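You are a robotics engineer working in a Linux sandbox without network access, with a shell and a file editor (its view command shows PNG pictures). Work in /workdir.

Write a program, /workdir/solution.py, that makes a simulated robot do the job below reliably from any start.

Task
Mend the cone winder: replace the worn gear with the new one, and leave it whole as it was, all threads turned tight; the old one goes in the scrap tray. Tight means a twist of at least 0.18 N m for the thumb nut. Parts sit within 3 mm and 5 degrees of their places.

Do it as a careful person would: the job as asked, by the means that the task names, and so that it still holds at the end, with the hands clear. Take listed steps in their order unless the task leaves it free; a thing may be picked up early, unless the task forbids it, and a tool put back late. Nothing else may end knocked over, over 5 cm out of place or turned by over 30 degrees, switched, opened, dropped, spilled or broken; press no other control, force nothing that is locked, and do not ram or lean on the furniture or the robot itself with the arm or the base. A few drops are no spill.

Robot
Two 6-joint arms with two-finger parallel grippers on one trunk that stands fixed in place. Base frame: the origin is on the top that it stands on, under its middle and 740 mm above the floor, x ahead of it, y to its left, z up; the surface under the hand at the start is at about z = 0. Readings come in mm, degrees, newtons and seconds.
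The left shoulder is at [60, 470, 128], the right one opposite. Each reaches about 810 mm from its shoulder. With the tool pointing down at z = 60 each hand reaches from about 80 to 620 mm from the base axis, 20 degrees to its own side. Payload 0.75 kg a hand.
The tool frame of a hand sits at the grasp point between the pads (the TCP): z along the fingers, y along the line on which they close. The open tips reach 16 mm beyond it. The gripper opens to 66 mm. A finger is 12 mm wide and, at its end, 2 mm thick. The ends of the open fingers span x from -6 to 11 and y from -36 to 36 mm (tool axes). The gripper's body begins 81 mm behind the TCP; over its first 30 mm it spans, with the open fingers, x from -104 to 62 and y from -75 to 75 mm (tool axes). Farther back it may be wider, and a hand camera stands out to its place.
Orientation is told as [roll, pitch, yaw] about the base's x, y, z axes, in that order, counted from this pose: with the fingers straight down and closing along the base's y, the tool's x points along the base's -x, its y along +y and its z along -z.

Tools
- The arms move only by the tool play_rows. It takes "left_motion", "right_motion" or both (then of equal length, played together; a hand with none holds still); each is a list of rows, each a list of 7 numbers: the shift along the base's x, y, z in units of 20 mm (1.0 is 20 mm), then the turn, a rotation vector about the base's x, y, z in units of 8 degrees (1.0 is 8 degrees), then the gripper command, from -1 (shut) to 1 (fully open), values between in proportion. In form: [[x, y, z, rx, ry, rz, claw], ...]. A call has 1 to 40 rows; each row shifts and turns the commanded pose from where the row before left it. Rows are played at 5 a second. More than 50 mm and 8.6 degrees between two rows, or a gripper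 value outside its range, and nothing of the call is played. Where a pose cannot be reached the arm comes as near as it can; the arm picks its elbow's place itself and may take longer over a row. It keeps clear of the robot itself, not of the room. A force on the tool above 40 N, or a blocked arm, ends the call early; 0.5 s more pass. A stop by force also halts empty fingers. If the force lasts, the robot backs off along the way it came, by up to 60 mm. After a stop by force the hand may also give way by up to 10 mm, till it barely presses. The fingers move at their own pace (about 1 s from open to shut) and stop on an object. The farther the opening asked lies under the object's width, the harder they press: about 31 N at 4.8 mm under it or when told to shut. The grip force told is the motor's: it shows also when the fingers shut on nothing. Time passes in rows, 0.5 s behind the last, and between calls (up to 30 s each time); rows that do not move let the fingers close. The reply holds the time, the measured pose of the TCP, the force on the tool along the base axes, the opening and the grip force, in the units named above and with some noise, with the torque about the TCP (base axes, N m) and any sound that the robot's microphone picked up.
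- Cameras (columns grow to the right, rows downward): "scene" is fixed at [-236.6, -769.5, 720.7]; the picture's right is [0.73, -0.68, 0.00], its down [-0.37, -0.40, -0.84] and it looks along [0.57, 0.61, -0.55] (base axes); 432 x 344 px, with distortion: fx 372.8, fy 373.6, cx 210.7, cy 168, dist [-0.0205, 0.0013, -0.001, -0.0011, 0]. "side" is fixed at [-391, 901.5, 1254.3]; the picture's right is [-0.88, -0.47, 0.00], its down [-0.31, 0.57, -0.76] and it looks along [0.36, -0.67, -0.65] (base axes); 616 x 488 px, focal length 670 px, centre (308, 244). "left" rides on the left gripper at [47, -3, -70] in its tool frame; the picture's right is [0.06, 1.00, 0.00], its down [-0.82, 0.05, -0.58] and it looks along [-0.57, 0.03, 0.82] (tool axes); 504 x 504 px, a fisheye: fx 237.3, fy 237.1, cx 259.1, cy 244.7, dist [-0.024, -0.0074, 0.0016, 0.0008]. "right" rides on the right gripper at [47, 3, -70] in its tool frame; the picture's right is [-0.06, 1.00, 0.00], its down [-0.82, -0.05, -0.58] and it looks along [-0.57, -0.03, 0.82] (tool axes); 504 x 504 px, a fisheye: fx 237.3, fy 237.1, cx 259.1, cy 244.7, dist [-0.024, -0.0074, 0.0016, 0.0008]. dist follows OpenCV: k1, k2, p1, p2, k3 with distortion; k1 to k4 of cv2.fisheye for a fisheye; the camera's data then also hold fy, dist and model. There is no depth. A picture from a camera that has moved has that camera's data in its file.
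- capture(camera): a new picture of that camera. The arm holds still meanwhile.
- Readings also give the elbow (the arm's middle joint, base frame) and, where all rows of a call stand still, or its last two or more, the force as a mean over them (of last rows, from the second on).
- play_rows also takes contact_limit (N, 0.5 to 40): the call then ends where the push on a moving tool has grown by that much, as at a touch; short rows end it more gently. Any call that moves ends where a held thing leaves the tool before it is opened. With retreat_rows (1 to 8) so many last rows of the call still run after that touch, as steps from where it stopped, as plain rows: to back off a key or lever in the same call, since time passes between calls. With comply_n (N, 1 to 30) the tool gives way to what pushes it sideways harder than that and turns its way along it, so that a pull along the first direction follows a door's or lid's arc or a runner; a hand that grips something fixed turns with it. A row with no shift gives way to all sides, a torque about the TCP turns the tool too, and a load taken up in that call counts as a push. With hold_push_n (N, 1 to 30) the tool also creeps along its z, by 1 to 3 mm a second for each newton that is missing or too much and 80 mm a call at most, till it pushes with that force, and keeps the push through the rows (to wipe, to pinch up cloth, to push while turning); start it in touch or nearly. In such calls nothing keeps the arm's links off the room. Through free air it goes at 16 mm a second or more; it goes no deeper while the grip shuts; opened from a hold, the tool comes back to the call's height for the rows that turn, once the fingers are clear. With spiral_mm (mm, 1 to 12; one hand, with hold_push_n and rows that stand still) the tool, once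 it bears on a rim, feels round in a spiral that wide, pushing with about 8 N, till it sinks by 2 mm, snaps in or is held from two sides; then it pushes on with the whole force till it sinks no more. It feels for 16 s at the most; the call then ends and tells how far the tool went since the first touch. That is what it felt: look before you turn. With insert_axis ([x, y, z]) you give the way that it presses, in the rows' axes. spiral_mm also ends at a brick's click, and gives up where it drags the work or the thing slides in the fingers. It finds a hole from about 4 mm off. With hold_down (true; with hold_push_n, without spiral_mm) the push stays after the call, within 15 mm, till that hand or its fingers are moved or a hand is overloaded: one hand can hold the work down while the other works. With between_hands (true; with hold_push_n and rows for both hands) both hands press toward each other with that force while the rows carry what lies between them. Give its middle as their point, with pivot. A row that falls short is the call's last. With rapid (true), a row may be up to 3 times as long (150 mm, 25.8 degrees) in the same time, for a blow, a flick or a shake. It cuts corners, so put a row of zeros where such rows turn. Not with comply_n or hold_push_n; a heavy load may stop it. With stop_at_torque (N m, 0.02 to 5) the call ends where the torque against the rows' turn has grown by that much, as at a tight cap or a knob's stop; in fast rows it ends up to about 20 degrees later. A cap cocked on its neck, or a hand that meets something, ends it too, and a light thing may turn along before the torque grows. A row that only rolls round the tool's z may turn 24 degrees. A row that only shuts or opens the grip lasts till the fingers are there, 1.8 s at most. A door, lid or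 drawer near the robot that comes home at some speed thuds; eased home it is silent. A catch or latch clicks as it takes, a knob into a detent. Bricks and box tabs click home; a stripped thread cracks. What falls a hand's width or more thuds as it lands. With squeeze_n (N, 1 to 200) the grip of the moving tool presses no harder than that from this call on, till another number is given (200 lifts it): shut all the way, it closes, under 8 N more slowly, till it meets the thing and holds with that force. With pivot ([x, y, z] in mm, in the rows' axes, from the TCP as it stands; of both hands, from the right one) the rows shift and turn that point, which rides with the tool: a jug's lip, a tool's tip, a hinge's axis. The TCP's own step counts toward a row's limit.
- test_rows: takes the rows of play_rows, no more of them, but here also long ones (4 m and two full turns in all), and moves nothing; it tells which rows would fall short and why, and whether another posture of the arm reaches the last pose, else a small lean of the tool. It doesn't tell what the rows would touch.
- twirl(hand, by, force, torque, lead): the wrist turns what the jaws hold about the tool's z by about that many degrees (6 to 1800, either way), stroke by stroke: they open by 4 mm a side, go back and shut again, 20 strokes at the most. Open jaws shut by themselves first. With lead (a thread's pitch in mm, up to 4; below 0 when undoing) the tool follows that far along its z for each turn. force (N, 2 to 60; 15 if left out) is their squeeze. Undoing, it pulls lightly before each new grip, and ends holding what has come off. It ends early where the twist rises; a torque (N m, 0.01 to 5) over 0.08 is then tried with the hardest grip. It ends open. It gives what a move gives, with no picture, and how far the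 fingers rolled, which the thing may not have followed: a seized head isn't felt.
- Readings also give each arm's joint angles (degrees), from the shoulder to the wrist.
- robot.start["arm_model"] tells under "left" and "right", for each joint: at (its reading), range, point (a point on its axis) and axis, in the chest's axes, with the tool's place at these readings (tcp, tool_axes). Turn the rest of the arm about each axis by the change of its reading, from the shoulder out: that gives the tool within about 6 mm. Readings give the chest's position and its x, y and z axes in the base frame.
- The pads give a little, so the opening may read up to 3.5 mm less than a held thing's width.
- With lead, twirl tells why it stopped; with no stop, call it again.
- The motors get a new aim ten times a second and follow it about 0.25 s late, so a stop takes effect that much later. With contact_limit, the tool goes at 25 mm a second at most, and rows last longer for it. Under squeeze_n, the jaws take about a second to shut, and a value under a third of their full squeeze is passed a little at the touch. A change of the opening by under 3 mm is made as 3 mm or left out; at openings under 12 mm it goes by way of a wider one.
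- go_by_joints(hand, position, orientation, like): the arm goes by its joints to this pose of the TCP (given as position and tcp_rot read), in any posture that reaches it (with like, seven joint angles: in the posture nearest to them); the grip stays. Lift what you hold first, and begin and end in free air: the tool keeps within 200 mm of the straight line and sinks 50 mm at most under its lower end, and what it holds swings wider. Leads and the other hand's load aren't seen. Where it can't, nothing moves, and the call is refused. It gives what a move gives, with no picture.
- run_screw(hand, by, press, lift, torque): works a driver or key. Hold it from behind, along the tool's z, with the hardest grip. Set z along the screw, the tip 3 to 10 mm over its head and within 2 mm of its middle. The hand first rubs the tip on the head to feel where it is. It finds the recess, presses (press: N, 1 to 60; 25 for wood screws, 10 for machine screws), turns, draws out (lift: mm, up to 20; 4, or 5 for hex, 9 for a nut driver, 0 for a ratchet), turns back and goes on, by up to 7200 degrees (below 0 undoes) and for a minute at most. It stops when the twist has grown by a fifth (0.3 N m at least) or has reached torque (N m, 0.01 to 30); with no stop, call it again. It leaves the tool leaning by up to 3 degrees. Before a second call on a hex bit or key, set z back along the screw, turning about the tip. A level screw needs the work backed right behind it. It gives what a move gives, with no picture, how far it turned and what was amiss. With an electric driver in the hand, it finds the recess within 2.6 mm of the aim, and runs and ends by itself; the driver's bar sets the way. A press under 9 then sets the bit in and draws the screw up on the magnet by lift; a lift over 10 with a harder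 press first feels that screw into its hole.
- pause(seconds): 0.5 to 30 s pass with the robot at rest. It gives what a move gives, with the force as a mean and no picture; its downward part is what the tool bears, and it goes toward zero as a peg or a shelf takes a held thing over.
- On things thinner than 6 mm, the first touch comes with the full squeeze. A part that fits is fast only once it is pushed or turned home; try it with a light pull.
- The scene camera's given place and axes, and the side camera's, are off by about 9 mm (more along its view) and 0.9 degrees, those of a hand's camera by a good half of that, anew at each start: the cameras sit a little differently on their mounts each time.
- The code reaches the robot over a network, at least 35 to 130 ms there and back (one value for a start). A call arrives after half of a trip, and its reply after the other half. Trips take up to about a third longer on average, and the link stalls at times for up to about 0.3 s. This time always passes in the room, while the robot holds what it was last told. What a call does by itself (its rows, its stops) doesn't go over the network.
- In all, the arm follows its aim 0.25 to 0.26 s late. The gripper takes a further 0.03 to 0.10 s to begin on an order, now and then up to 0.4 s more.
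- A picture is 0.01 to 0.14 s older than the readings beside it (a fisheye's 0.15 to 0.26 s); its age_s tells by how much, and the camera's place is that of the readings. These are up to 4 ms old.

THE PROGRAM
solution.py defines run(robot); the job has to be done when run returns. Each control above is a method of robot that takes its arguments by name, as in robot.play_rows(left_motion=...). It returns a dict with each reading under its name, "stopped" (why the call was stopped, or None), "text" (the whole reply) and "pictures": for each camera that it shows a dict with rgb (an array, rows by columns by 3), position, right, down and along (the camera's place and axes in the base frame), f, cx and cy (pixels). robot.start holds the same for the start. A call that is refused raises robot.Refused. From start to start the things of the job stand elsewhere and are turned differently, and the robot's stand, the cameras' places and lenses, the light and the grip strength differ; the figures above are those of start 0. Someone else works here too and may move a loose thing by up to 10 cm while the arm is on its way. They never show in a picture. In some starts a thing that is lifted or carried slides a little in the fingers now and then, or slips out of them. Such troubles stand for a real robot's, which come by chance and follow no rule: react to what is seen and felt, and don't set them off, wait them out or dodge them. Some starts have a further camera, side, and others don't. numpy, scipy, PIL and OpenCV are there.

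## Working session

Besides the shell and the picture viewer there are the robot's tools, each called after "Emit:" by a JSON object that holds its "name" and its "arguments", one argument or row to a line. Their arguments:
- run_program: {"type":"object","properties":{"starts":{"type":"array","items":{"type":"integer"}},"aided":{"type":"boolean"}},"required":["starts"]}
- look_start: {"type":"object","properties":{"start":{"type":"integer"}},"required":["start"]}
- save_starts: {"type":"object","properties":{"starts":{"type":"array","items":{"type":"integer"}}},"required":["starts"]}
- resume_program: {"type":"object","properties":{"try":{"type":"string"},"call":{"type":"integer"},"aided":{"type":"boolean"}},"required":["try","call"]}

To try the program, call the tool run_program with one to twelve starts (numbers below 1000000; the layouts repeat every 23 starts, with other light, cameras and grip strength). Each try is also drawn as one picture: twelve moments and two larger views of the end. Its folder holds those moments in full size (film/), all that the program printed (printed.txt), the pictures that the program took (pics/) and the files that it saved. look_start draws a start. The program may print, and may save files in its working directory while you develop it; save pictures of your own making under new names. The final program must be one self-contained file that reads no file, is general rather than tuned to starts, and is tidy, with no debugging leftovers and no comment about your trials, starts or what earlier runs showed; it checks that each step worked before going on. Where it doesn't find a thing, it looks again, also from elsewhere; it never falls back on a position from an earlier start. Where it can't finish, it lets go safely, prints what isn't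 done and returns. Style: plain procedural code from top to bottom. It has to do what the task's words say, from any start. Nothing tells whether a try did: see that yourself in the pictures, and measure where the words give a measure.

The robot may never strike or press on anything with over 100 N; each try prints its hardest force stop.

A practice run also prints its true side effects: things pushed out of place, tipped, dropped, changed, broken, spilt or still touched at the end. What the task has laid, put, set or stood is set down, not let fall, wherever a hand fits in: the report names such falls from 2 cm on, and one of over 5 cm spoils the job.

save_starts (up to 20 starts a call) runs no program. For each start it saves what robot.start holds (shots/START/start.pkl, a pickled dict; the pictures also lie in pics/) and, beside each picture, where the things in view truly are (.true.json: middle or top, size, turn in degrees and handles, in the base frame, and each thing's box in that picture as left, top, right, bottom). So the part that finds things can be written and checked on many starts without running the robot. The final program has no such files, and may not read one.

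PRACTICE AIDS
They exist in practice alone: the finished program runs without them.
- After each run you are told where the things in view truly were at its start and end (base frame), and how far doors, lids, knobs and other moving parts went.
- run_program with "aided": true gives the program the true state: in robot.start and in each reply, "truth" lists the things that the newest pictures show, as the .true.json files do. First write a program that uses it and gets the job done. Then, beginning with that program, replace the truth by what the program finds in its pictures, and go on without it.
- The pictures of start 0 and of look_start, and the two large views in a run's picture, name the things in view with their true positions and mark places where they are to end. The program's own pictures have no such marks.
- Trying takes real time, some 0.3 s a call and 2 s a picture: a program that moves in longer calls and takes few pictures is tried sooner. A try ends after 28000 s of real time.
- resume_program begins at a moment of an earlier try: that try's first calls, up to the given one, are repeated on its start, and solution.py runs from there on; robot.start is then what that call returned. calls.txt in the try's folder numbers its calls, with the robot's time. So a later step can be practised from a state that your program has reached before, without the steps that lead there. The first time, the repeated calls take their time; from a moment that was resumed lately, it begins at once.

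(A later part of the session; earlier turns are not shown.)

```bash
cd /workdir; cat dev/p4_look.py
```

```text
# ---------------------------------------------------------------- seeing where the hands and the parts are


def prepare(pic):
    pic = dict(pic)
    pic["image"] = pic["rgb"].astype(np.float32)
    return pic


def project_any(pic, points):
    """Pixels of points in the frame of any camera, and whether they are in its picture."""
    if pic.get("model") == "fisheye":
        pixels = project(pic, points)
        return pixels, in_view(pic, pixels, 3)
    flat = points[..., :2] / np.maximum(points[..., 2:], 1)
    flat = flat * (1 + pic.get("dist", [0])[0] * np.minimum((flat ** 2).sum(-1, keepdims=True), 2))
    pixels = flat * [pic["f"], pic.get("fy", pic["f"])] + [pic["cx"], pic["cy"]]
    return pixels, (pixels > 0).all(-1) & (pixels < np.array(pic["rgb"].shape[1::-1]) - 1).all(-1)


def guess_winder(pictures, around, span, yaws):
    """The pose in the base frame at which the winder's teal base and red crank best match the pictures."""
    inner = [(x, y, 30) for x in (-46, -38, 38, 46) for y in range(-90, 135, 14) if abs(x) > 40 or abs(y + 55) < 25]
    outer = [(x, y, 22) for x in (-62, 62) for y in range(-90, 135, 14)]
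    outer += [(x, y, 22) for x in range(-40, 41, 16) for y in (-113, 153)]
    crank = [(0, y, 94) for y in (66, 72, 78, 90, 98)]
    points = np.array(inner + outer + crank, float)
    offsets = np.arange(-span, span + 1, 6.0)
    shifts = np.stack(np.meshgrid(offsets, offsets, [0.0]), -1).reshape(-1, 1, 3)
    scores = np.zeros((len(yaws), len(shifts)))
    for pic in pictures:
        tone = tones(cv2.GaussianBlur(pic["rgb"], (0, 0), 1.0))
        teal = np.clip((-tone[..., 1] - 0.25) / 0.2, 0, 1) * (np.abs(tone[..., 2]) < 0.25)
        red = np.clip((tone[..., 1] - 0.45) / 0.25, 0, 1)
        maps = [cv2.GaussianBlur(m.astype(np.float32), (0, 0), blur) for m, blur in ((teal, 2), (red, 4))]
        for number, yaw in enumerate(yaws):
            placed = apply(around @ pose(turn=(0, 0, yaw)), points) + shifts
            pixels, seen = project_any(pic, apply(inv(camera_pose(pic)), placed))
            teal, red = [sample(m, pixels) * seen for m in maps]
            scores[number] += teal[:, :len(inner)].mean(1) - teal[:, len(inner):-len(crank)].mean(1)
            scores[number] += 0.3 * red[:, -len(crank):].mean(1)
    number, best = np.unravel_index(scores.argmax(), scores.shape)
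    return moved(around @ pose(turn=(0, 0, yaws[number])), shifts[best, 0])


def snap(hand):
    """A picture from a hand's camera, with the room's pose in it as the arm's joints tell it."""
    time.sleep(0.4)  # a picture is older than the readings beside it, so the arm has to stand for a moment
    reply = session["robot"].capture(camera=hand)
    pic = prepare(reply["pictures"][hand])
    pic["hand"], pic["tool"] = hand, inv(arms[hand]["mount"])
    pic["fingers"] = finger_shape(float(reading(hand, "width")))
    arms[hand]["q"] = solve(hand, camera_pose(pic) @ inv(arms[hand]["given mount"]), arms[hand]["q"])
    pic["room"] = pic["tool"] @ inv(hand_pose(hand))
    return pic


def frame_of(holder):
    """The pose in the room of what a part can be on: the room itself, a hand or another part."""
    if holder == "room":
        return np.eye(4)
    return hand_pose(holder) if holder in HANDS else frame_of(parts[holder]["on"]) @ parts[holder]["pose"]


def note(name, holder, T):
    """Remembers that a part is on this holder, at pose T in the room."""
    parts[name] = {"on": holder, "pose": inv(frame_of(holder)) @ T}


def other(hand):
    return HANDS[1 - HANDS.index(hand)]


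def scene_of(pic):
    """What a picture is expected to show."""
    hand = pic["hand"]
    scene = {name: (SHAPES[name], pic["room"] @ frame_of(name)) for name in parts}
    scene.update({name: (SHAPES[name], pic["tool"] @ part["pose"]) for name, part in parts.items() if part["on"] == hand})
    scene[hand] = (pic["fingers"], pic["tool"])
    scene[other(hand)] = (finger_shape(float(reading(other(hand), "width"))), pic["room"] @ hand_pose(other(hand)))
    return scene


def modelled(hand, q, errors):
    """The hand's pose as its camera would tell it, given the errors of the joints' readings, of the arm's place and
    of the camera's mount; and how that pose changes with each error."""
    frame = moved(arms[hand]["first frame"], errors[6:12])
    T, J = chain(hand, q + errors[:6])
    T, R, one, nil = frame @ T, frame[:3, :3], np.eye(3), np.zeros((3, 3))
    lever = np.radians(np.cross(one, T[:3, 3] - frame[:3, 3])).T
    J = np.block([[R @ J[:3], one, lever, T[:3, :3], nil], [R @ J[3:], nil, one, nil, T[:3, :3]]])
    return T @ pose(errors[12:15], errors[15:]), J


def calibrate():
    """Finds both arms' errors and the winder's place on the board from all sightings so far, by a Kalman filter."""
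    spread = [2, 2, 2, 3.5, 3, 2.5, 50, 50, 3, 0.3, 0.3, 5, 0.4, 0.3, 0.4, 0.2, 0.2, 0.2]
    places = {"left": slice(3, 21), "right": slice(21, 39)}
    for _ in range(3):
        known, state, doubt = session["errors"], np.zeros(39), np.diag(np.r_[0.4, 0.4, 0.1, spread, spread] ** 2)
        for hand, q, seen, base, noise, drift in session["sightings"]:
            doubt[:3, :3] += drift ** 2 * np.diag([1, 1, 0.2])
            doubt[places[hand], places[hand]][:6, :6] += 0.008 ** 2 * np.eye(6)
            G = np.zeros((9, 39))
            G[:3, :3] = np.eye(3)
            T, G[3:, places[hand]] = modelled(hand, q, known[places[hand]])
            miss = np.r_[base - known[:3], gap(T, seen)] - G @ (state - known)
            expected = G @ doubt @ G.T
            oddness = max(1.0, miss @ np.linalg.solve(expected + noise, miss) / 20)
            gain = doubt @ G.T @ inv(expected + oddness * noise)
            state, doubt = state + gain @ miss, doubt - gain @ G @ doubt
        session["errors"] = state
    parts["base"]["pose"] = pose((*state[:2], 0), state[2] * Z)
    for hand, place in places.items():
        arm, errors = arms[hand], state[place]
        arm["offsets"], arm["frame"] = errors[:6], moved(arm["first frame"], errors[6:12])
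        arm["mount"] = pose(errors[12:15], errors[15:]) @ arm["finger mount"]


def learn_from(pic, reaches, spread, base_spread):
    """Learns from the board and the winder in a picture where the hand and the winder truly are.

    Returns whether the picture could be placed at all, and whether the winder is clearly seen in it.
    """
    hand, scene = pic["hand"], scene_of(pic)
    winder = ["base"] + [name for name in parts if place_of(name) == "base"]
    outside = [name for name in scene if name != hand and place_of(name) != hand]
    movers = [(winder, pic["room"] @ pose(frame_of("base")[:3, 3]), base_spread * np.array([1, 1, 0, 0, 0, 0.5])),
              (outside, pic["room"] @ pose(hand_pose(hand)[:3, 3]), spread)]
    landmarks = ["board", "base"] + [name for name in winder if name in session["untouched"]]
    scene, quality, doubt = fit(pic, scene, landmarks, movers, reaches)
    count = sum(count for count, _ in quality.values())
    placed = count >= 80 and count >= 0.55 * sum(count / share for count, share in quality.values() if count)
    seen = placed and quality["base"][0] >= 40 and quality["base"][1] >= 0.55
    camera = inv(scene["board"][1])
    base = gap(np.eye(4), camera @ scene["base"][1])[[0, 1, 5]]
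    log("look", hand, " ".join(f"{n[:2]}{c}/{s:.2f}" for n, (c, s) in quality.items()), gap(hand_pose(hand), camera @ pic["tool"]), hand_pose(hand)[:3, 3].round(), base, session["errors"][:3])
    if placed and (seen or base_spread < 5):
        signs, floor = np.r_[np.ones(3), -np.ones(6)], np.array([0.3, 0.3, 0.1, 0.25, 0.25, 0.25, 0.06, 0.06, 0.04])
        noise = doubt * np.outer(signs, signs) + np.diag(floor ** 2)
        shift = base - session["errors"][:3]
        pushed = seen and shift @ np.linalg.solve(noise[:3, :3], shift) > 16
        sighted = camera @ inv(arms[hand]["finger mount"])
        session["sightings"].append((hand, arms[hand]["q"], sighted, base, noise, 30 + size(shift) if pushed else session["drift"]))
        session["drift"] = 0.03
        calibrate()
        pic["tool"] = inv(arms[hand]["mount"])
        pic["room"] = pic["tool"] @ inv(hand_pose(hand))
    return placed, seen


def look(hand):
    """Takes a picture and learns from it. If the winder is not where it should be in it, it is looked for nearby."""
    pic, before = snap(hand), frame_of("base")
    expected = len(outline(pic, scene_of(pic), ["base"])["points"])
    seen = learn_from(pic, (6, 3, 2, 2), (3, 3, 3, 0.7, 0.7, 0.7), 1.5)[1]
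    if expected > 80 and not seen:
        known, camera = frame_of("base"), dict(zip(("right", "down", "along", "position"), inv(pic["room"])[:3].T))
        for guess in (known, guess_winder([{**pic, **camera}], known, 108, np.arange(-40, 41, 4))):
            parts["base"]["pose"] = guess
            if learn_from(pic, (20, 14, 10, 6, 3, 2), (1, 1, 1, 0.2, 0.2, 0.2), 10)[1]:
                break
            parts["base"]["pose"] = known
    keep(pic)
    if size(gap(before, frame_of("base"))) > 10:
        raise Mishap("the winder has moved")
    return pic


def find_mount(hand, pic):
    """Finds how the camera sits on the hand from the fingers' outline."""
    given = inv(arms[hand]["given mount"])
    backdrop = [slab("mat", (0, 0), (3000, 3000), 1, [(0, 200), (0, 210)], step=1e4, trust=0)]

    def fitted(T, spread, reaches):
        scene = {hand: (pic["fingers"], T), "backdrop": (backdrop, given)}
        scene, quality, _ = fit(pic, scene, [hand], [([hand], T, spread)], reaches)
        return (*quality[hand], scene[hand][1])

    shifts = np.r_[np.zeros((1, 3)), 5 * np.eye(3), -5 * np.eye(3)]
    tries = [fitted(given @ pose(shift), (4, 4, 4, 0.1, 0.1, 0.1), (14, 8, 4, 2)) for shift in shifts]
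    count, share, T = fitted(max(tries, key=lambda found: found[0])[2], (2, 2, 2, 0.3, 0.3, 0.3), (4, 2, 2))
    log("mount", hand, count, round(share, 2), gap(arms[hand]["given mount"], inv(T)))
    if share > 0.7:
        arms[hand]["mount"] = arms[hand]["finger mount"] = inv(T)
    return share > 0.7


def get_bearings(hand, views):
    """Calibrates a hand's camera and its arm from pictures of the winder at these poses."""
    arm, mounted, found = arms[hand], False, 0
    swing(hand, views[0])
    for view in views:
        go(hand, view)
        pic = snap(hand)
        if found:
            found += learn_from(pic, (14, 8, 4, 2, 2), (8, 8, 8, 2, 2, 2), 0.5)[1]
            continue
        mounted = mounted or find_mount(hand, pic)
        if mounted:
            frame, winder = arm["frame"], guess_winder([pic], inv(arm["first frame"]), 66, np.arange(-10, 11, 2.5))
            arm["frame"] = inv(winder) @ camera_pose(pic) @ inv(arm["mount"]) @ inv(chain(hand, arm["q"])[0])
            found = int(learn_from(snap(hand), (20, 14, 10, 6, 3, 2), (20, 20, 20, 4, 4, 4), 0.5)[0])
            arm["frame"] = arm["frame"] if found else frame
    if found < 2:
        raise Mishap(f"the {hand} camera did not find the winder")


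# ---------------------------------------------------------------- finding the loose parts


def tooth_phase(pic, T):
    """The turn about its axis that puts the teeth of a gear at pose T (camera's frame) on those in the picture."""
    a = np.radians(np.arange(0, 360, 1.0))
    ring = apply(T, np.c_[32 * np.cos(a), 32 * np.sin(a), np.full(360, 8.0)])
    level = tones(sample(pic["image"], project(pic, ring)[None]))[0, :, 0]
    return np.degrees(np.angle(((level - level.mean()) * np.exp(32j * a)).sum())) / 32


def refit(pic, name, guess, about, spread, reaches=(6, 3, 2, 2)):
    """Fits a part near a guess of its pose. spread is in the axes of the frame about; both are given in the room.

    Returns how many points of its outline fit, their share of all, and its pose.
    """
    scene, frame = scene_of(pic), pic["room"] @ about
    scene[name] = (SHAPES[name], pic["room"] @ guess)
    scene, quality, _ = fit(pic, scene, [name], [([name], frame, spread)], reaches)
    if name in TOOTHED:
        T = scene[name][1] @ pose(turn=tooth_phase(pic, scene[name][1]) * Z)
        scene[name] = (TOOTHED[name], T)
        scene, quality, _ = fit(pic, scene, [name], [([name], T, (0, 0, 0, 0, 0, 3)), ([name], frame, spread)], (3, 2, 2))
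    return (*quality[name], inv(pic["room"]) @ scene[name][1])


def middle_of(name, T):
    return apply(T, (CORNERS[name].min(0) + CORNERS[name].max(0)) / 2)


def place_of(name):
    """What a part is on, or None while it is not known where it is."""
    return parts[name]["on"] if name in parts else None


def load_of(hand):
    return next((name for name in parts if place_of(name) == hand), None)


def lose(name):
    session["last seen"][name] = middle_of(name, frame_of(name))[:2]
    del parts[name]


def off_seat(name, T):
    """The shift and the turn by which a part at pose T is off its place on the winder; a round part's own turn aside."""
    seat = frame_of("base") @ SEATS[name]
    if name in ROUND:
        return np.r_[T[:3, 3] - seat[:3, 3], angle_between(T[:3, 2], Z), 0, 0]
    return gap(seat, T)


def ground_near(place, name):
    """A function that gives the height of what a part would lie on, at points near a place."""
    span = np.ptp(CORNERS[name], axis=0).max() * 0.6 + 20
    steps, eye = np.arange(-span, span, 2.0), np.r_[place[:2], 5000]
    scene = {thing: (SHAPES[thing], pose(-eye) @ frame_of(thing)) for thing in parts if thing != name and place_of(thing) not in HANDS}
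    directions = unit(np.stack(np.meshgrid(steps, steps, [-5000.0], indexing="ij"), -1).reshape(-1, 3))
    heights = np.maximum(0, 5000 + directions[:, 2] * cast(scene, directions)[0]).reshape(len(steps), -1)

    def ground(points):
        cells = np.clip(np.round((points[..., :2] - place[:2] + span) / 2), 0, len(steps) - 1).astype(int)
        return heights[cells[..., 0], cells[..., 1]]

    return ground


LEANS = np.array([pose(turn=(x, y, 0)) for x in range(-21, 22, 3) for y in range(-21, 22, 3)])


def resting(name, place, turn, ground):
    """The pose of a part that lies with its middle over a place, turned so; on uneven ground it leans."""
    points = np.concatenate([s["points"][::3] for s in SHAPES[name]])
    T = turn @ pose(-middle_of(name, np.eye(4)))
    points = apply(T, points)
    leans = LEANS if np.ptp(ground(points + np.r_[place[:2], 0])) > 2 else np.eye(4)[None]
    points = points @ leans[:, :3, :3].transpose(0, 2, 1) + np.r_[place[:2], 0]
    heights = (ground(points) - points[..., 2]).max(1)
    best = (heights + 20 * (1 - leans[:, 2, 2])).argmin()
    return pose((*place[:2], heights[best])) @ leans[best] @ T


def fit_lying(pic, name, guess, reaches=(8, 4, 2, 2), slack=4):
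    """Fits a part that lies about. One that lies on level ground is taken to stay on it."""
    middle, corners = middle_of(name, guess), apply(guess, CORNERS[name])
    level = np.abs(ground_near(middle, name)(corners) - corners[:, 2].min()).max() < 1.5 and name not in TOOTHED
    spread = (slack, slack, 0.4, 0.3, 0.3, slack) if level else (slack, slack, 3, 6, 6, slack)
    return refit(pic, name, guess, pose(middle), spread, reaches)


def fit_seated(pic, name, yaw=0.0, height=0.0):
    """Fits a part on its pin or shaft."""
    guess = frame_of("base") @ SEATS[name] @ pose(height * Z, yaw * Z)
    return refit(pic, name, guess, guess, (0.7, 0.7, 4, 1.5, 1.5, 0.5 if name == "bridge" else 8), (10, 6, 3, 2, 2))


def convincing(name, count, share):
    return count >= 20 and share >= (0.45 if name in ("worn gear", "tray") else 0.55)


def confirm(pic, name):
    """Whether a part still lies where it was. If so, its pose is brought up to date; if not, it counts as lost."""
    count, share, T = fit_lying(pic, name, frame_of(name))
    log("confirm", name, count, round(share, 2), T[:3, 3], T[:3, 2] * 57.3, gap(frame_of(name), T))
    note(name, "room", T) if convincing(name, count, share) else lose(name)
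    return name in parts


def likeness_to(pic, name):
    """For every second pixel: its ray, how much its colour is the part's rather than that of what is known to be there,
    and the point of what is known that it would show."""
    rows, cols = pic["rgb"].shape[:2]
    pixels = np.stack(np.meshgrid(np.arange(0, cols, 2.0), np.arange(0, rows, 2.0)), -1)
    directions, camera = rays(pic, pixels), inv(pic["room"])
    depth, paint, thing = [a.reshape(pixels.shape[:2]) for a in cast(scene_of(pic), directions.reshape(-1, 3))]
    odd = tones(cv2.GaussianBlur(pic["image"], (0, 0), 0.8)[::2, ::2]) - PAINT_TONES[paint]
    odd -= np.median(odd[thing == "board"], axis=0) if (thing == "board").sum() > 500 else 0
    contrast = PAINT_TONES[SHAPES[name][0]["paint"]] - PAINT_TONES[paint]
    strength = np.maximum((contrast ** 2).sum(-1), 0.02)
    along = (odd * contrast).sum(-1) / strength
    astray = np.sqrt(((odd - along[..., None] * contrast) ** 2).sum(-1) / strength)
    likeness = np.clip(np.minimum(along, 1.2) - 0.5 * astray, 0, 1) * in_view(pic, pixels, 4) * ~np.isin(thing, HANDS)
    ways = directions @ camera[:3, :3].T
    fall = np.maximum(-ways[..., 2], 0.05)
    depth = np.minimum(depth, camera[2, 3] / fall) - np.ptp(CORNERS[name], axis=0).min() / 2 / fall
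    return directions, likeness.astype(np.float32), camera[:3, 3] + ways * depth[..., None]


def guesses_for(pic, name, around, radius):
    """Poses in which a part would cover patches of its colour, with how well each does, the best first."""
    directions, likeness, places = likeness_to(pic, name)
    camera, extent = inv(pic["room"]), np.ptp(CORNERS[name], axis=0)
    blur = 0.15 * np.median(extent) * pic["f"] / camera[2, 3]
    smooth = cv2.GaussianBlur(likeness, (0, 0), blur) - 0.7 * cv2.GaussianBlur(likeness, (0, 0), 3 * blur)
    peaks = (smooth == cv2.dilate(smooth, np.ones((15, 15)))) & (smooth > 0.08)
    peaks &= np.linalg.norm(places[..., :2] - around, axis=-1) < radius
    guesses = []
    for row, col in sorted(np.argwhere(peaks), key=lambda peak: -smooth[tuple(peak)])[:4]:
        place = places[row, col]
        ground, width = ground_near(place, name), min(int(0.75 * extent.max() * pic["f"] / size(place - camera[:3, 3]) / 2) + 3, 90)
        patch = np.pad(likeness, 2 * width)[row:row + 4 * width + 1, col:col + 4 * width + 1]
        window = np.pad(directions, [(width, width), (width, width), (0, 0)], "edge")[row:row + 2 * width + 1, col:col + 2 * width + 1]
        for tilt, yaws in RESTS[name]:
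            for yaw in yaws:
                turn = pose(turn=yaw * Z) @ pose(turn=tilt)
                T = resting(name, place, turn, ground)
                paints = cast({name: (SHAPES[name], pic["room"] @ T)}, window.reshape(-1, 3))[1]
                template = (paints == SHAPES[name][0]["paint"]).reshape(window.shape[:2]).astype(np.float32)
                if 0 < template.mean() < 1:
                    _, score, _, best = cv2.minMaxLoc(cv2.matchTemplate(patch, template, cv2.TM_CCOEFF_NORMED))
                    middle = middle_of(name, T)
                    way = camera[:3, :3] @ rays(pic, project(pic, apply(pic["room"], middle)) + 2.0 * (np.array(best) - width))
                    guesses.append((score, camera[:3, 3] + way * (middle[2] - camera[2, 3]) / min(way[2], -0.05), turn))
    guesses.sort(key=lambda guess: -guess[0])
    return [(score, resting(name, place, turn, ground_near(place, name))) for score, place, turn in guesses[:8] if score > 0.45]


def search(pic, name, around, radius=160):
    """Looks for a part by its colour and its outline, in every way that it can lie, within a radius of a place.

    Returns whether it is there beyond doubt, what it is on and its pose, or None if nothing is like it.
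    """
    if name in SEATS and name in session["last seen"] and size((frame_of("base") @ SEATS[name])[:2, 3] - around) < 60:
        fits = [fit_seated(pic, name, yaw, height) for yaw in (ALL_ROUND if name == "crank" else [0]) for height in {0, LOOSE.get(name, 0)}]
        count, share, T = max(fits, key=lambda found: found[1] * min(found[0], 40))
        log("search seat", name, count, round(share, 2), off_seat(name, T))
        if convincing(name, count, share - 0.1):
            return True, "base", T
    fits = []
    for score, guess in guesses_for(pic, name, around, radius):
        count, share, T = fit_lying(pic, name, guess, (10, 8, 6, 4, 2, 2), 10)
        log("search", name, round(score, 2), middle_of(name, guess), guess[2, :3], count, round(share, 2), middle_of(name, T), T[2, :3])
        fits.append((convincing(name, count, share), score + share, T))
    if not fits:
        return None
    sure, _, T = max(fits, key=lambda found: found[:2])
    return sure, "room", T
```

```bash
cd /workdir; cat dev/p5_handle.py
```

```text
# ---------------------------------------------------------------- moving among the things

TIP = np.array([3.6, 0, 16.0])  # the middle of the fingertips in the tool's frame
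BODY = np.concatenate([s["corners"] for s in finger_shape(66)[-2:]])
SHOVED = 1.5  # by how many mm the winder may have slid on the board when it was touched
USUAL_YAW = {"left": 90.0, "right": -85.0}
SIDE = {"left": 1, "right": -1}


def tips(place, yaw, pitch=0.0):
    """The pose of a hand whose fingertips are at this place."""
    return down(place, yaw, pitch) @ pose(-TIP)


def yaw_of(T):
    return float(np.degrees(np.arctan2(-T[0, 1], T[1, 1])))


def separation(one, two, least):
    """How far apart two things are at least, if that is less than least. Each is given by its solids and its pose."""
    T = inv(one[1]) @ two[1]
    back, middles, radii = inv(T), apply(T, [b["middle"] for b in two[0]]), np.array([b["radius"] for b in two[0]])
    for a in one[0]:
        for number in np.flatnonzero(np.linalg.norm(middles - a["middle"], axis=1) - radii - a["radius"] < least):
            b = two[0][number]
            apart = [((apply(M, far["corners"]) @ near["normals"].T).min(0) - near["offsets"]).max()
                     for near, far, M in ((a, b, T), (b, a, back))]
            least = min(least, max(apart))
    return least


def is_clear(hand, poses, margin, width=None, leave_out=None):
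    """Whether the hand, with what it holds, keeps this far from everything else at all these poses."""
    own = [(finger_shape(width or float(reading(hand, "width"))), np.eye(4))]
    own += [(SHAPES[name], part["pose"]) for name, part in parts.items() if part["on"] == hand]
    things = [(SHAPES[name], frame_of(name)) for name in parts if name not in ("board", leave_out) and place_of(name) != hand]
    things += [(SURROUNDINGS, np.eye(4)), (finger_shape(float(reading(other(hand), "width"))), hand_pose(other(hand)))]
    return all(separation((solids, T @ local), thing, margin) >= margin for T in poses for solids, local in own for thing in things)


def within_reach(hand, *poses):
    return all(posture(hand, T) is not None for T in poses)


def travel(hand, goal):
    """Goes to a pose in free air by the lowest way that keeps clear of everything: up, across and down."""
    start = hand_pose(hand)
    level = max(start[2, 3], goal[2, 3])
    for margin in (14, 7, 2):
        for height in np.arange(level, 280, 10):
            ends = [raised(T, height - T[2, 3]) for T in (start, goal)]
            if is_clear(hand, ends, margin) and is_clear(hand, line(hand, *ends, 18), margin):
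                if height > level and not within_reach(hand, *ends):
                    break
                log("travel", hand, start[:3, 3].round(), goal[:3, 3].round(), round(yaw_of(goal)), "at", round(height))
                go(hand, *[T for T, end in zip(ends, (start, goal)) if height > end[2, 3] + 1], goal)
                if arms[hand]["rows"] > 400:  # the commanded pose strays a little with every row, and more at a stop
                    swing(hand, goal)
                return
    raise Mishap(f"the {hand} hand has no clear way")


def stand_aside(hand):
    goal = down((20, SIDE[hand] * 230, 195), USUAL_YAW[hand] / 2)
    if size(gap(hand_pose(hand), goal)) > 25:
        travel(hand, goal)


def lower(hand, goal, speed=4.0, **options):
    """Moves the hand straight to a pose, giving way to what it meets. Returns how far above it the hand stays."""
    stopped = follow(hand, line(hand, hand_pose(hand), goal, speed), free=False, **options)
    if stopped:
        raise Mishap(f"the {hand} arm was stopped ({stopped})")
    return hand_pose(hand)[2, 3] - goal[2, 3]


def touch_down(hand, goal):
    """Lowers the hand till it, or what it holds, bears on what is expected at this pose."""
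    return any(lower(hand, raised(goal, -depth)) > 1.5 for depth in (2, 5, 8, 11))


def view_of(hand, place, turn):
    """A pose within reach from which the hand's camera looks down on a place, or on one as near to it as it can."""
    shoulder = apply(arms[hand]["frame"], arms[hand]["points"][1])
    for share in np.arange(0, 0.4, 0.06):
        for height in (130, 155, 180):
            for more in (0, 45, -45, 90, -90, 180):
                above = np.r_[place + share * (shoulder[:2] - place), height]
                view = down(above, USUAL_YAW[hand] + turn + more) @ pose((-35, 0, 0))
                if within_reach(hand, view, raised(view, 25)) and is_clear(hand, [view], 15):
                    return view
    return None


def locate(hand, name):
    """Looks for a part: where it was last, around there, and then all over the hand's side. Returns whether it was found.

    What is like the part from afar is looked at again from straight above.
    """
    last = middle_of(name, frame_of(name))[:2] if name in parts else session["last seen"].get(name)
    places = [] if last is None else [last + shift for shift in ((0, 0), (-70, 70), (70, -70), (70, 70), (-70, -70))]
    places += [np.array([x, SIDE[hand] * y]) for x, y in ((-20, 210), (20, 330), (130, 150), (-110, 90), (100, 0), (-110, 330))]
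    hints = []
    if not load_of(hand):
        set_opening(hand, 66)
    while places:
        place = places.pop(0)
        view = view_of(hand, place, 50 * SIDE[hand] * -sum(size(hint - place) < 30 for hint in hints[:-1]))
        if view is None:
            continue
        travel(hand, view)
        pic = look(hand)
        if name in parts and confirm(pic, name):
            return True
        found = search(pic, name, place)
        if found:
            sure, holder, T = found
            hint = middle_of(name, T)[:2]
            if sure and (holder == "base" or size(hint - place) < 45):
                note(name, holder, T)
                return True
            if sum(size(hint - earlier) < 30 for earlier in hints) < 3 and len(hints) < 9:
                hints.append(hint)
                places.insert(0, hint)
    return False


# ---------------------------------------------------------------- taking and putting the parts

# A grip: the point between the pads in the part's frame, how far the fingertips go past it, the opening before and
# while it is held, the yaws of the hand (None for any) and the least and the most that it may lean from the part's axis.
Grip = namedtuple("Grip", "centre depth opening width yaws leans")
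GEAR_GRIPS = [Grip((0, 0, 17), 6, 44, 20.5, None, (0, 50)), Grip((0, 0, 4), 4, 66, 61.5, None, (60, 180))]
GRIPS = {  # the first grip is the one for fitting the part, a second serves to stand it up
    "worn gear": GEAR_GRIPS, "new gear": GEAR_GRIPS,
    "bridge": [Grip((0, 22, 6.5), 4, 50, 29.4, (90, -90), (0, 60))],
    "nut": [Grip((0, 0, 10), 6, 44, 25.4, None, (0, 180))],
    "head": [Grip((0, 0, 14.5), 5, 56, 34.8, None, (0, 120))],
    "crank": [Grip((0, 0, 12), 5, 44, 25.0, (90, -90), (0, 60)), Grip((0, 38.1, 41), 4, 36, 15.5, (0, 180), (30, 120))],
}
MOST_LEAN = {"worn gear": 30, "new gear": 14, "bridge": 14, "nut": 4, "head": 20, "crank": 24}  # in the fingers, for fitting
HAND_FOR = {"worn gear": "right", "new gear": "right", "bridge": "left", "nut": "right", "head": "right", "crank": "left"}
PARKING = {"worn gear": (-10, -180), "new gear": (-10, -180), "bridge": (130, 120), "nut": (100, -75), "head": (100, -160),
           "crank": (-10, 205)}


def holding(grip, yaw, pitch=0.0):
    """The pose, in a part's frame, of a hand that has this grip on it."""
    return tips(grip.centre, yaw, pitch) @ pose(grip.depth * Z)


def choose_grip(hand, name):
    """A grip and the hand's pose for it in the part's frame: as upright as may be, within reach and clear of other things."""
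    T, choices = frame_of(name), []
    fingertips = [TIP + (x, y, 0) for x in (-5, 5) for y in (-15, 15)]
    for number, grip in enumerate(GRIPS[name]):
        lean = np.degrees(np.arctan2(T[2, 1], T[2, 0])) if angle_between(T[:3, 2], Z) > 20 else USUAL_YAW[hand] - yaw_of(T)
        for yaw in grip.yaws or lean + np.arange(0, 360, 15):
            for pitch in [p for p in range(-175, 181, 5) if grip.leans[0] <= abs(p) <= grip.leans[1]]:
                at = T @ holding(grip, yaw, pitch)
                tilt, slant = angle_between(at[:3, 2], -Z), abs(90 - angle_between(at[:3, 1], Z))
                at = raised(at, max(0, lowest(T, CORNERS[name]) + 2 - lowest(at, fingertips)))
                if tilt < 56 and slant < 32 and lowest(at, BODY) > MAT_Z + 7:
                    cost = max(tilt, abs(pitch)) + 0.5 * slant + 0.1 * abs(wrapped(yaw_of(at) - USUAL_YAW[hand])) + 30 * number
                    choices.append((cost, grip, at))
    choices.sort(key=lambda choice: choice[0])
    for margin, tried in ((7, choices[:40]), (2, choices)):
        for _, grip, at in tried:
            way = [at, raised(at, 15), at @ pose(-20 * Z), at @ pose(-55 * Z)]
            if is_clear(hand, way, margin, grip.opening, name) and within_reach(hand, way[0], way[-1], raised(at, 45)):
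                return grip, inv(T) @ at
    return None


def shut(hand, name, grip, squeeze=200):
    relax(hand)
    arms[hand]["grip"] = grip
    found = set_opening(hand, 0, squeeze)
    status(hand, "shut " + name)
    if place_of(name) == "base":
        session["drift"] = SHOVED
    session["untouched"].discard(name)
    if abs(found - grip.width) > 2.5:
        set_opening(hand, grip.opening)
        lose(name)
        raise Mishap(f"the fingers shut to {found:.0f} mm on the {name}")


def close_on(hand, name, grip, local):
    """Comes down on a part, checking on the way where it is, and shuts the fingers on it."""
    set_opening(hand, grip.opening)
    travel(hand, frame_of(name) @ local @ pose(-55 * Z))
    for back in (55, 20):
        if back < 55:
            go(hand, frame_of(name) @ local @ pose(-back * Z), speed=14)
        pic, before = look(hand), frame_of(name)
        if place_of(name) == "room":
            if not confirm(pic, name):
                raise Mishap(f"the {name} is not where it was")
            spun = turn_of(inv(before) @ frame_of(name))[2]
            local = pose(turn=-spun * Z) @ local if name in ROUND else local
    arrive(hand, frame_of(name) @ local, TIP, across=0.8)
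    shut(hand, name, grip)
    T = inv(hand_pose(hand)) @ frame_of(name)
    parts[name] = {"on": hand, "pose": moved(T, -apply(T, grip.centre)[1] * Y)}


def still_holds(hand):
    return abs(reading(hand, "width") - arms[hand]["grip"].width) < 4


def fit_held(pic, name):
    """Fits a held part where it was in the fingers; failing that, also slid and turned between them."""
    before = frame_of(name)
    about = hand_pose(pic["hand"]) @ pose(TIP - 4 * Z)
    best = refit(pic, name, before, about, (1.5, 0.5, 1.5, 0.7, 2, 0.7))
    if best[1] < 0.7:
        slides = [pose((x, 0, z), (0, tilt, 0)) for x in (0, -7, 7) for z in (0, 6) for tilt in (0, -9, 9, -20, 20)]
        fits = [refit(pic, name, about @ slide @ inv(about) @ before, about, (4, 0.5, 4, 1, 7, 1), (12, 6, 3, 2, 2))
                for slide in slides]
        found = max(fits, key=lambda found: found[1] * min(found[0], 60))
        best = found if found[1] > best[1] + 0.1 else best
    return best


def check_grip(hand, name):
    """Looks how a part sits in the fingers, and where the hand is. Returns whether it is held well enough to be fitted."""
    pic = look(hand)
    if not still_holds(hand):
        raise Mishap(f"the {name} has slipped out of the fingers")
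    count, share, T = fit_held(pic, name)
    log("grip", name, count, round(share, 2), gap(parts[name]["pose"], inv(hand_pose(hand)) @ T), round(angle_between(T[:3, 2], -hand_pose(hand)[:3, 2])))
    note(name, hand, T)
    upright = angle_between(parts[name]["pose"][:3, 2], -Z) < MOST_LEAN[name]
    return upright and share > 0.35 and arms[hand]["grip"] == GRIPS[name][0] and hand == HAND_FOR[name]


def carrying(hand, name, T, yaw):
    """The hand's pose that puts the held part at pose T; a round part is turned so that the hand has this yaw."""
    back = inv(parts[name]["pose"])
    return T @ pose(turn=(yaw - yaw_of(T @ back) if name in ROUND else 0) * Z) @ back


def let_go(hand, name, holder):
    relax(hand)
    note(name, holder, frame_of(name))
    set_opening(hand, arms[hand]["grip"].opening)
    go(hand, hand_pose(hand) @ pose(-35 * Z), speed=12)


def set_down(hand, name, goal, into=None):
    """Carries the held part to where the hand has this pose, till it bears."""
    local = parts[name]["pose"]
    travel(hand, raised(goal, 16))
    check_grip(hand, name)
    if into and not confirm(look(hand), into):
        raise Mishap(f"the {into} is not where it was")
    goal = raised(goal, lowest(goal @ local, CORNERS[name]) - lowest(goal @ parts[name]["pose"], CORNERS[name]))
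    if size(gap(local, parts[name]["pose"])[3:]) > 6:
        raise Mishap(f"the {name} has turned in the fingers")
    go(hand, raised(goal, 4), speed=5)
    if not touch_down(hand, goal):
        raise Mishap(f"the {name} did not come to rest")
    status(hand, "down " + name)


def standing(hand, name):
    """The turn in which to put the held part down: as nearly upright as the hand can lean for over the board."""
    first = arms[hand]["grip"] == GRIPS[name][0]
    upright, back = pose(turn=RESTS[name][0][0] if first else np.zeros(3)), inv(parts[name]["pose"])
    _, across, fingers = (upright @ back)[:3, :3].T
    axis = across * np.copysign(1, np.cross(fingers, -Z) @ across)
    for short in range(0, 180, 3):
        T = pose(turn=short * axis) @ upright
        if lowest(T @ back, BODY) > lowest(T, CORNERS[name]) + 7 and angle_between((T @ back)[:3, 2], -Z) < 56:
            return T, first and short < 4
    raise Mishap(f"the {name} cannot be put down as it is held")


def parking_place(hand, name, turn):
    """The hand's pose that puts the held part, turned so, on a free place of the board which its own hand can reach."""
    back, owner = inv(parts[name]["pose"]), HAND_FOR[name]
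    yaws = [yaw_of(hand_pose(hand))] + [USUAL_YAW[hand] + more for more in (0, 90, -90, 180)]
    spins = [yaw - yaw_of(turn @ back) for yaw in yaws] if name != "bridge" else [0, 180, 90, -90]
    places = [np.array([x, y]) for x in range(-50, 191, 15) for y in range(-405, 256, 15)]
    for place in sorted(places, key=lambda place: size(place - PARKING[name])):
        if not within_reach(owner, down((*place, 90), USUAL_YAW[owner])):
            continue
        for spin in spins:
            T = pose(turn=spin * Z) @ turn
            T = moved(T, np.r_[place - middle_of(name, T)[:2], MAT_Z - lowest(T, CORNERS[name])])
            x, y = apply(T, CORNERS[name])[:, :2].T
            goal, on_board = T @ back, x.min() > -68 and x.max() < 198 and y.max() < 272
            if on_board and is_clear(hand, [raised(goal, 12)], 20, arms[hand]["grip"].opening) and within_reach(hand, goal, raised(goal, 80)):
                return goal
    raise Unfinished(f"there is no free place for the {name}")


def park(hand, name):
    """Stands the held part on the board. One that has to settle by itself must be looked for afresh."""
    turn, steady = standing(hand, name)
    set_down(hand, name, parking_place(hand, name, turn))
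    let_go(hand, name, "room")
    if not steady:
        lose(name)


def make_way(hand, name):
    """Readies a hand for a part: it puts down any other, and the other hand, if empty, stands aside."""
    if not load_of(other(hand)):
        stand_aside(other(hand))
    if load_of(hand) not in (None, name):
        park(hand, load_of(hand))


def find(name):
    """Finds a part that is lost, with whichever hand's camera."""
    for hand in (HAND_FOR.get(name, "right"), other(HAND_FOR.get(name, "right"))):
        if name not in parts:
            make_way(hand, name)
            locate(hand, name)
    if name not in parts:
        raise Unfinished(f"the {name} was not found")


def lift_clear(hand, name):
    """Lifts the held part off the ground, or slowly and straight off its pin."""
    off, start = off_seat(name, frame_of(name)), hand_pose(hand)
    rise = max(12, ENTRIES[name] + 10 - off[2]) if size(off[:2]) < 6 else 12
    for height in [height for height in (6, 16, 32) if height < rise - 8] + [rise]:
        lower(hand, raised(start, height))


def take(name):
    """Gets a part into its own hand, or into the other if only that can get at it. Returns the hand."""
    for hand in (HAND_FOR[name], other(HAND_FOR[name])):
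        if place_of(name) not in HANDS:
            make_way(hand, name)
            choice = (place_of(name) == "base" or locate(hand, name)) and choose_grip(hand, name)
            if choice:
                close_on(hand, name, *choice)
    if place_of(name) not in HANDS:
        raise Unfinished(f"neither hand can get at the {name}" if name in parts else f"the {name} was not found")
    lift_clear(place_of(name), name)
    return place_of(name)


def fetch(name):
    """Gets a part into its own hand, held well. One that has fallen over, or lies out of reach, is first put down aright."""
    for _ in range(6):
        hand = take(name)
        if check_grip(hand, name):
            return make_way(hand, name)
        park(hand, name)
    raise Unfinished(f"the {name} could not be stood up")


FEELING = [(0, 0)] + [radius * np.array([np.cos(a), np.sin(a)]) for radius in (1.2, 2.4) for a in np.arange(6) * np.pi / 3]


def height_over_seat(name):
    return (frame_of(name) - SEATS[name])[2, 3]


def seating(name, yaw, height, shift=(0, 0)):
    return carrying(HAND_FOR[name], name, moved(frame_of("base") @ SEATS[name], np.r_[shift, height]), yaw)


def thread(name, yaw):
    """Brings the held part's hole over the end of its pin or shaft and a few mm down it."""
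    hand, entry = HAND_FOR[name], ENTRIES[name]
    travel(hand, seating(name, yaw, entry + 20))
    if not check_grip(hand, name):
        raise Mishap(f"the {name} has turned in the fingers")
    arrive(hand, seating(name, yaw, entry), parts[name]["pose"][:3, 3], 9, across=1.2, along=2)
    for shift in FEELING:
        if not check_grip(hand, name):
            raise Mishap(f"the {name} has turned in the fingers")
        trim(hand, seating(name, yaw, entry, shift), parts[name]["pose"][:3, 3], 3, about=0.4 if name == "bridge" else 1.5)
        log("over", name, off_seat(name, frame_of(name))); truth(name, "base")
        for _ in range(2):
            if height_over_seat(name) > entry - 2.5:
                sink(hand, height_over_seat(name) - entry + 4)
                log("sunk", name, off_seat(name, frame_of(name)), reading(hand, "force"))
        if height_over_seat(name) < entry - 2:
            return
        relax(hand)
        sink(hand, -4)
    raise Mishap(f"the {name} did not go onto its pin")


def leave_seated(name):
    """Lets go of a part on the winder and looks whether it sits in its place."""
    hand, session["drift"] = HAND_FOR[name], SHOVED
    let_go(hand, name, "base")
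    count, share, T = fit_seated(look(hand), name)
    off = off_seat(name, T)
    log("seated", name, count, round(share, 2), off); truth(name, "base")
    if share < 0.3:
        lose(name)
        raise Mishap(f"the {name} is not seen in its place")
    if convincing(name, count, share) and (size(off[:3]) > 2.6 or size(off[3:]) > 4):
        note(name, "base", T)
        raise Mishap(f"the {name} does not sit in its place")
    parts[name]["pose"] = SEATS[name]
```

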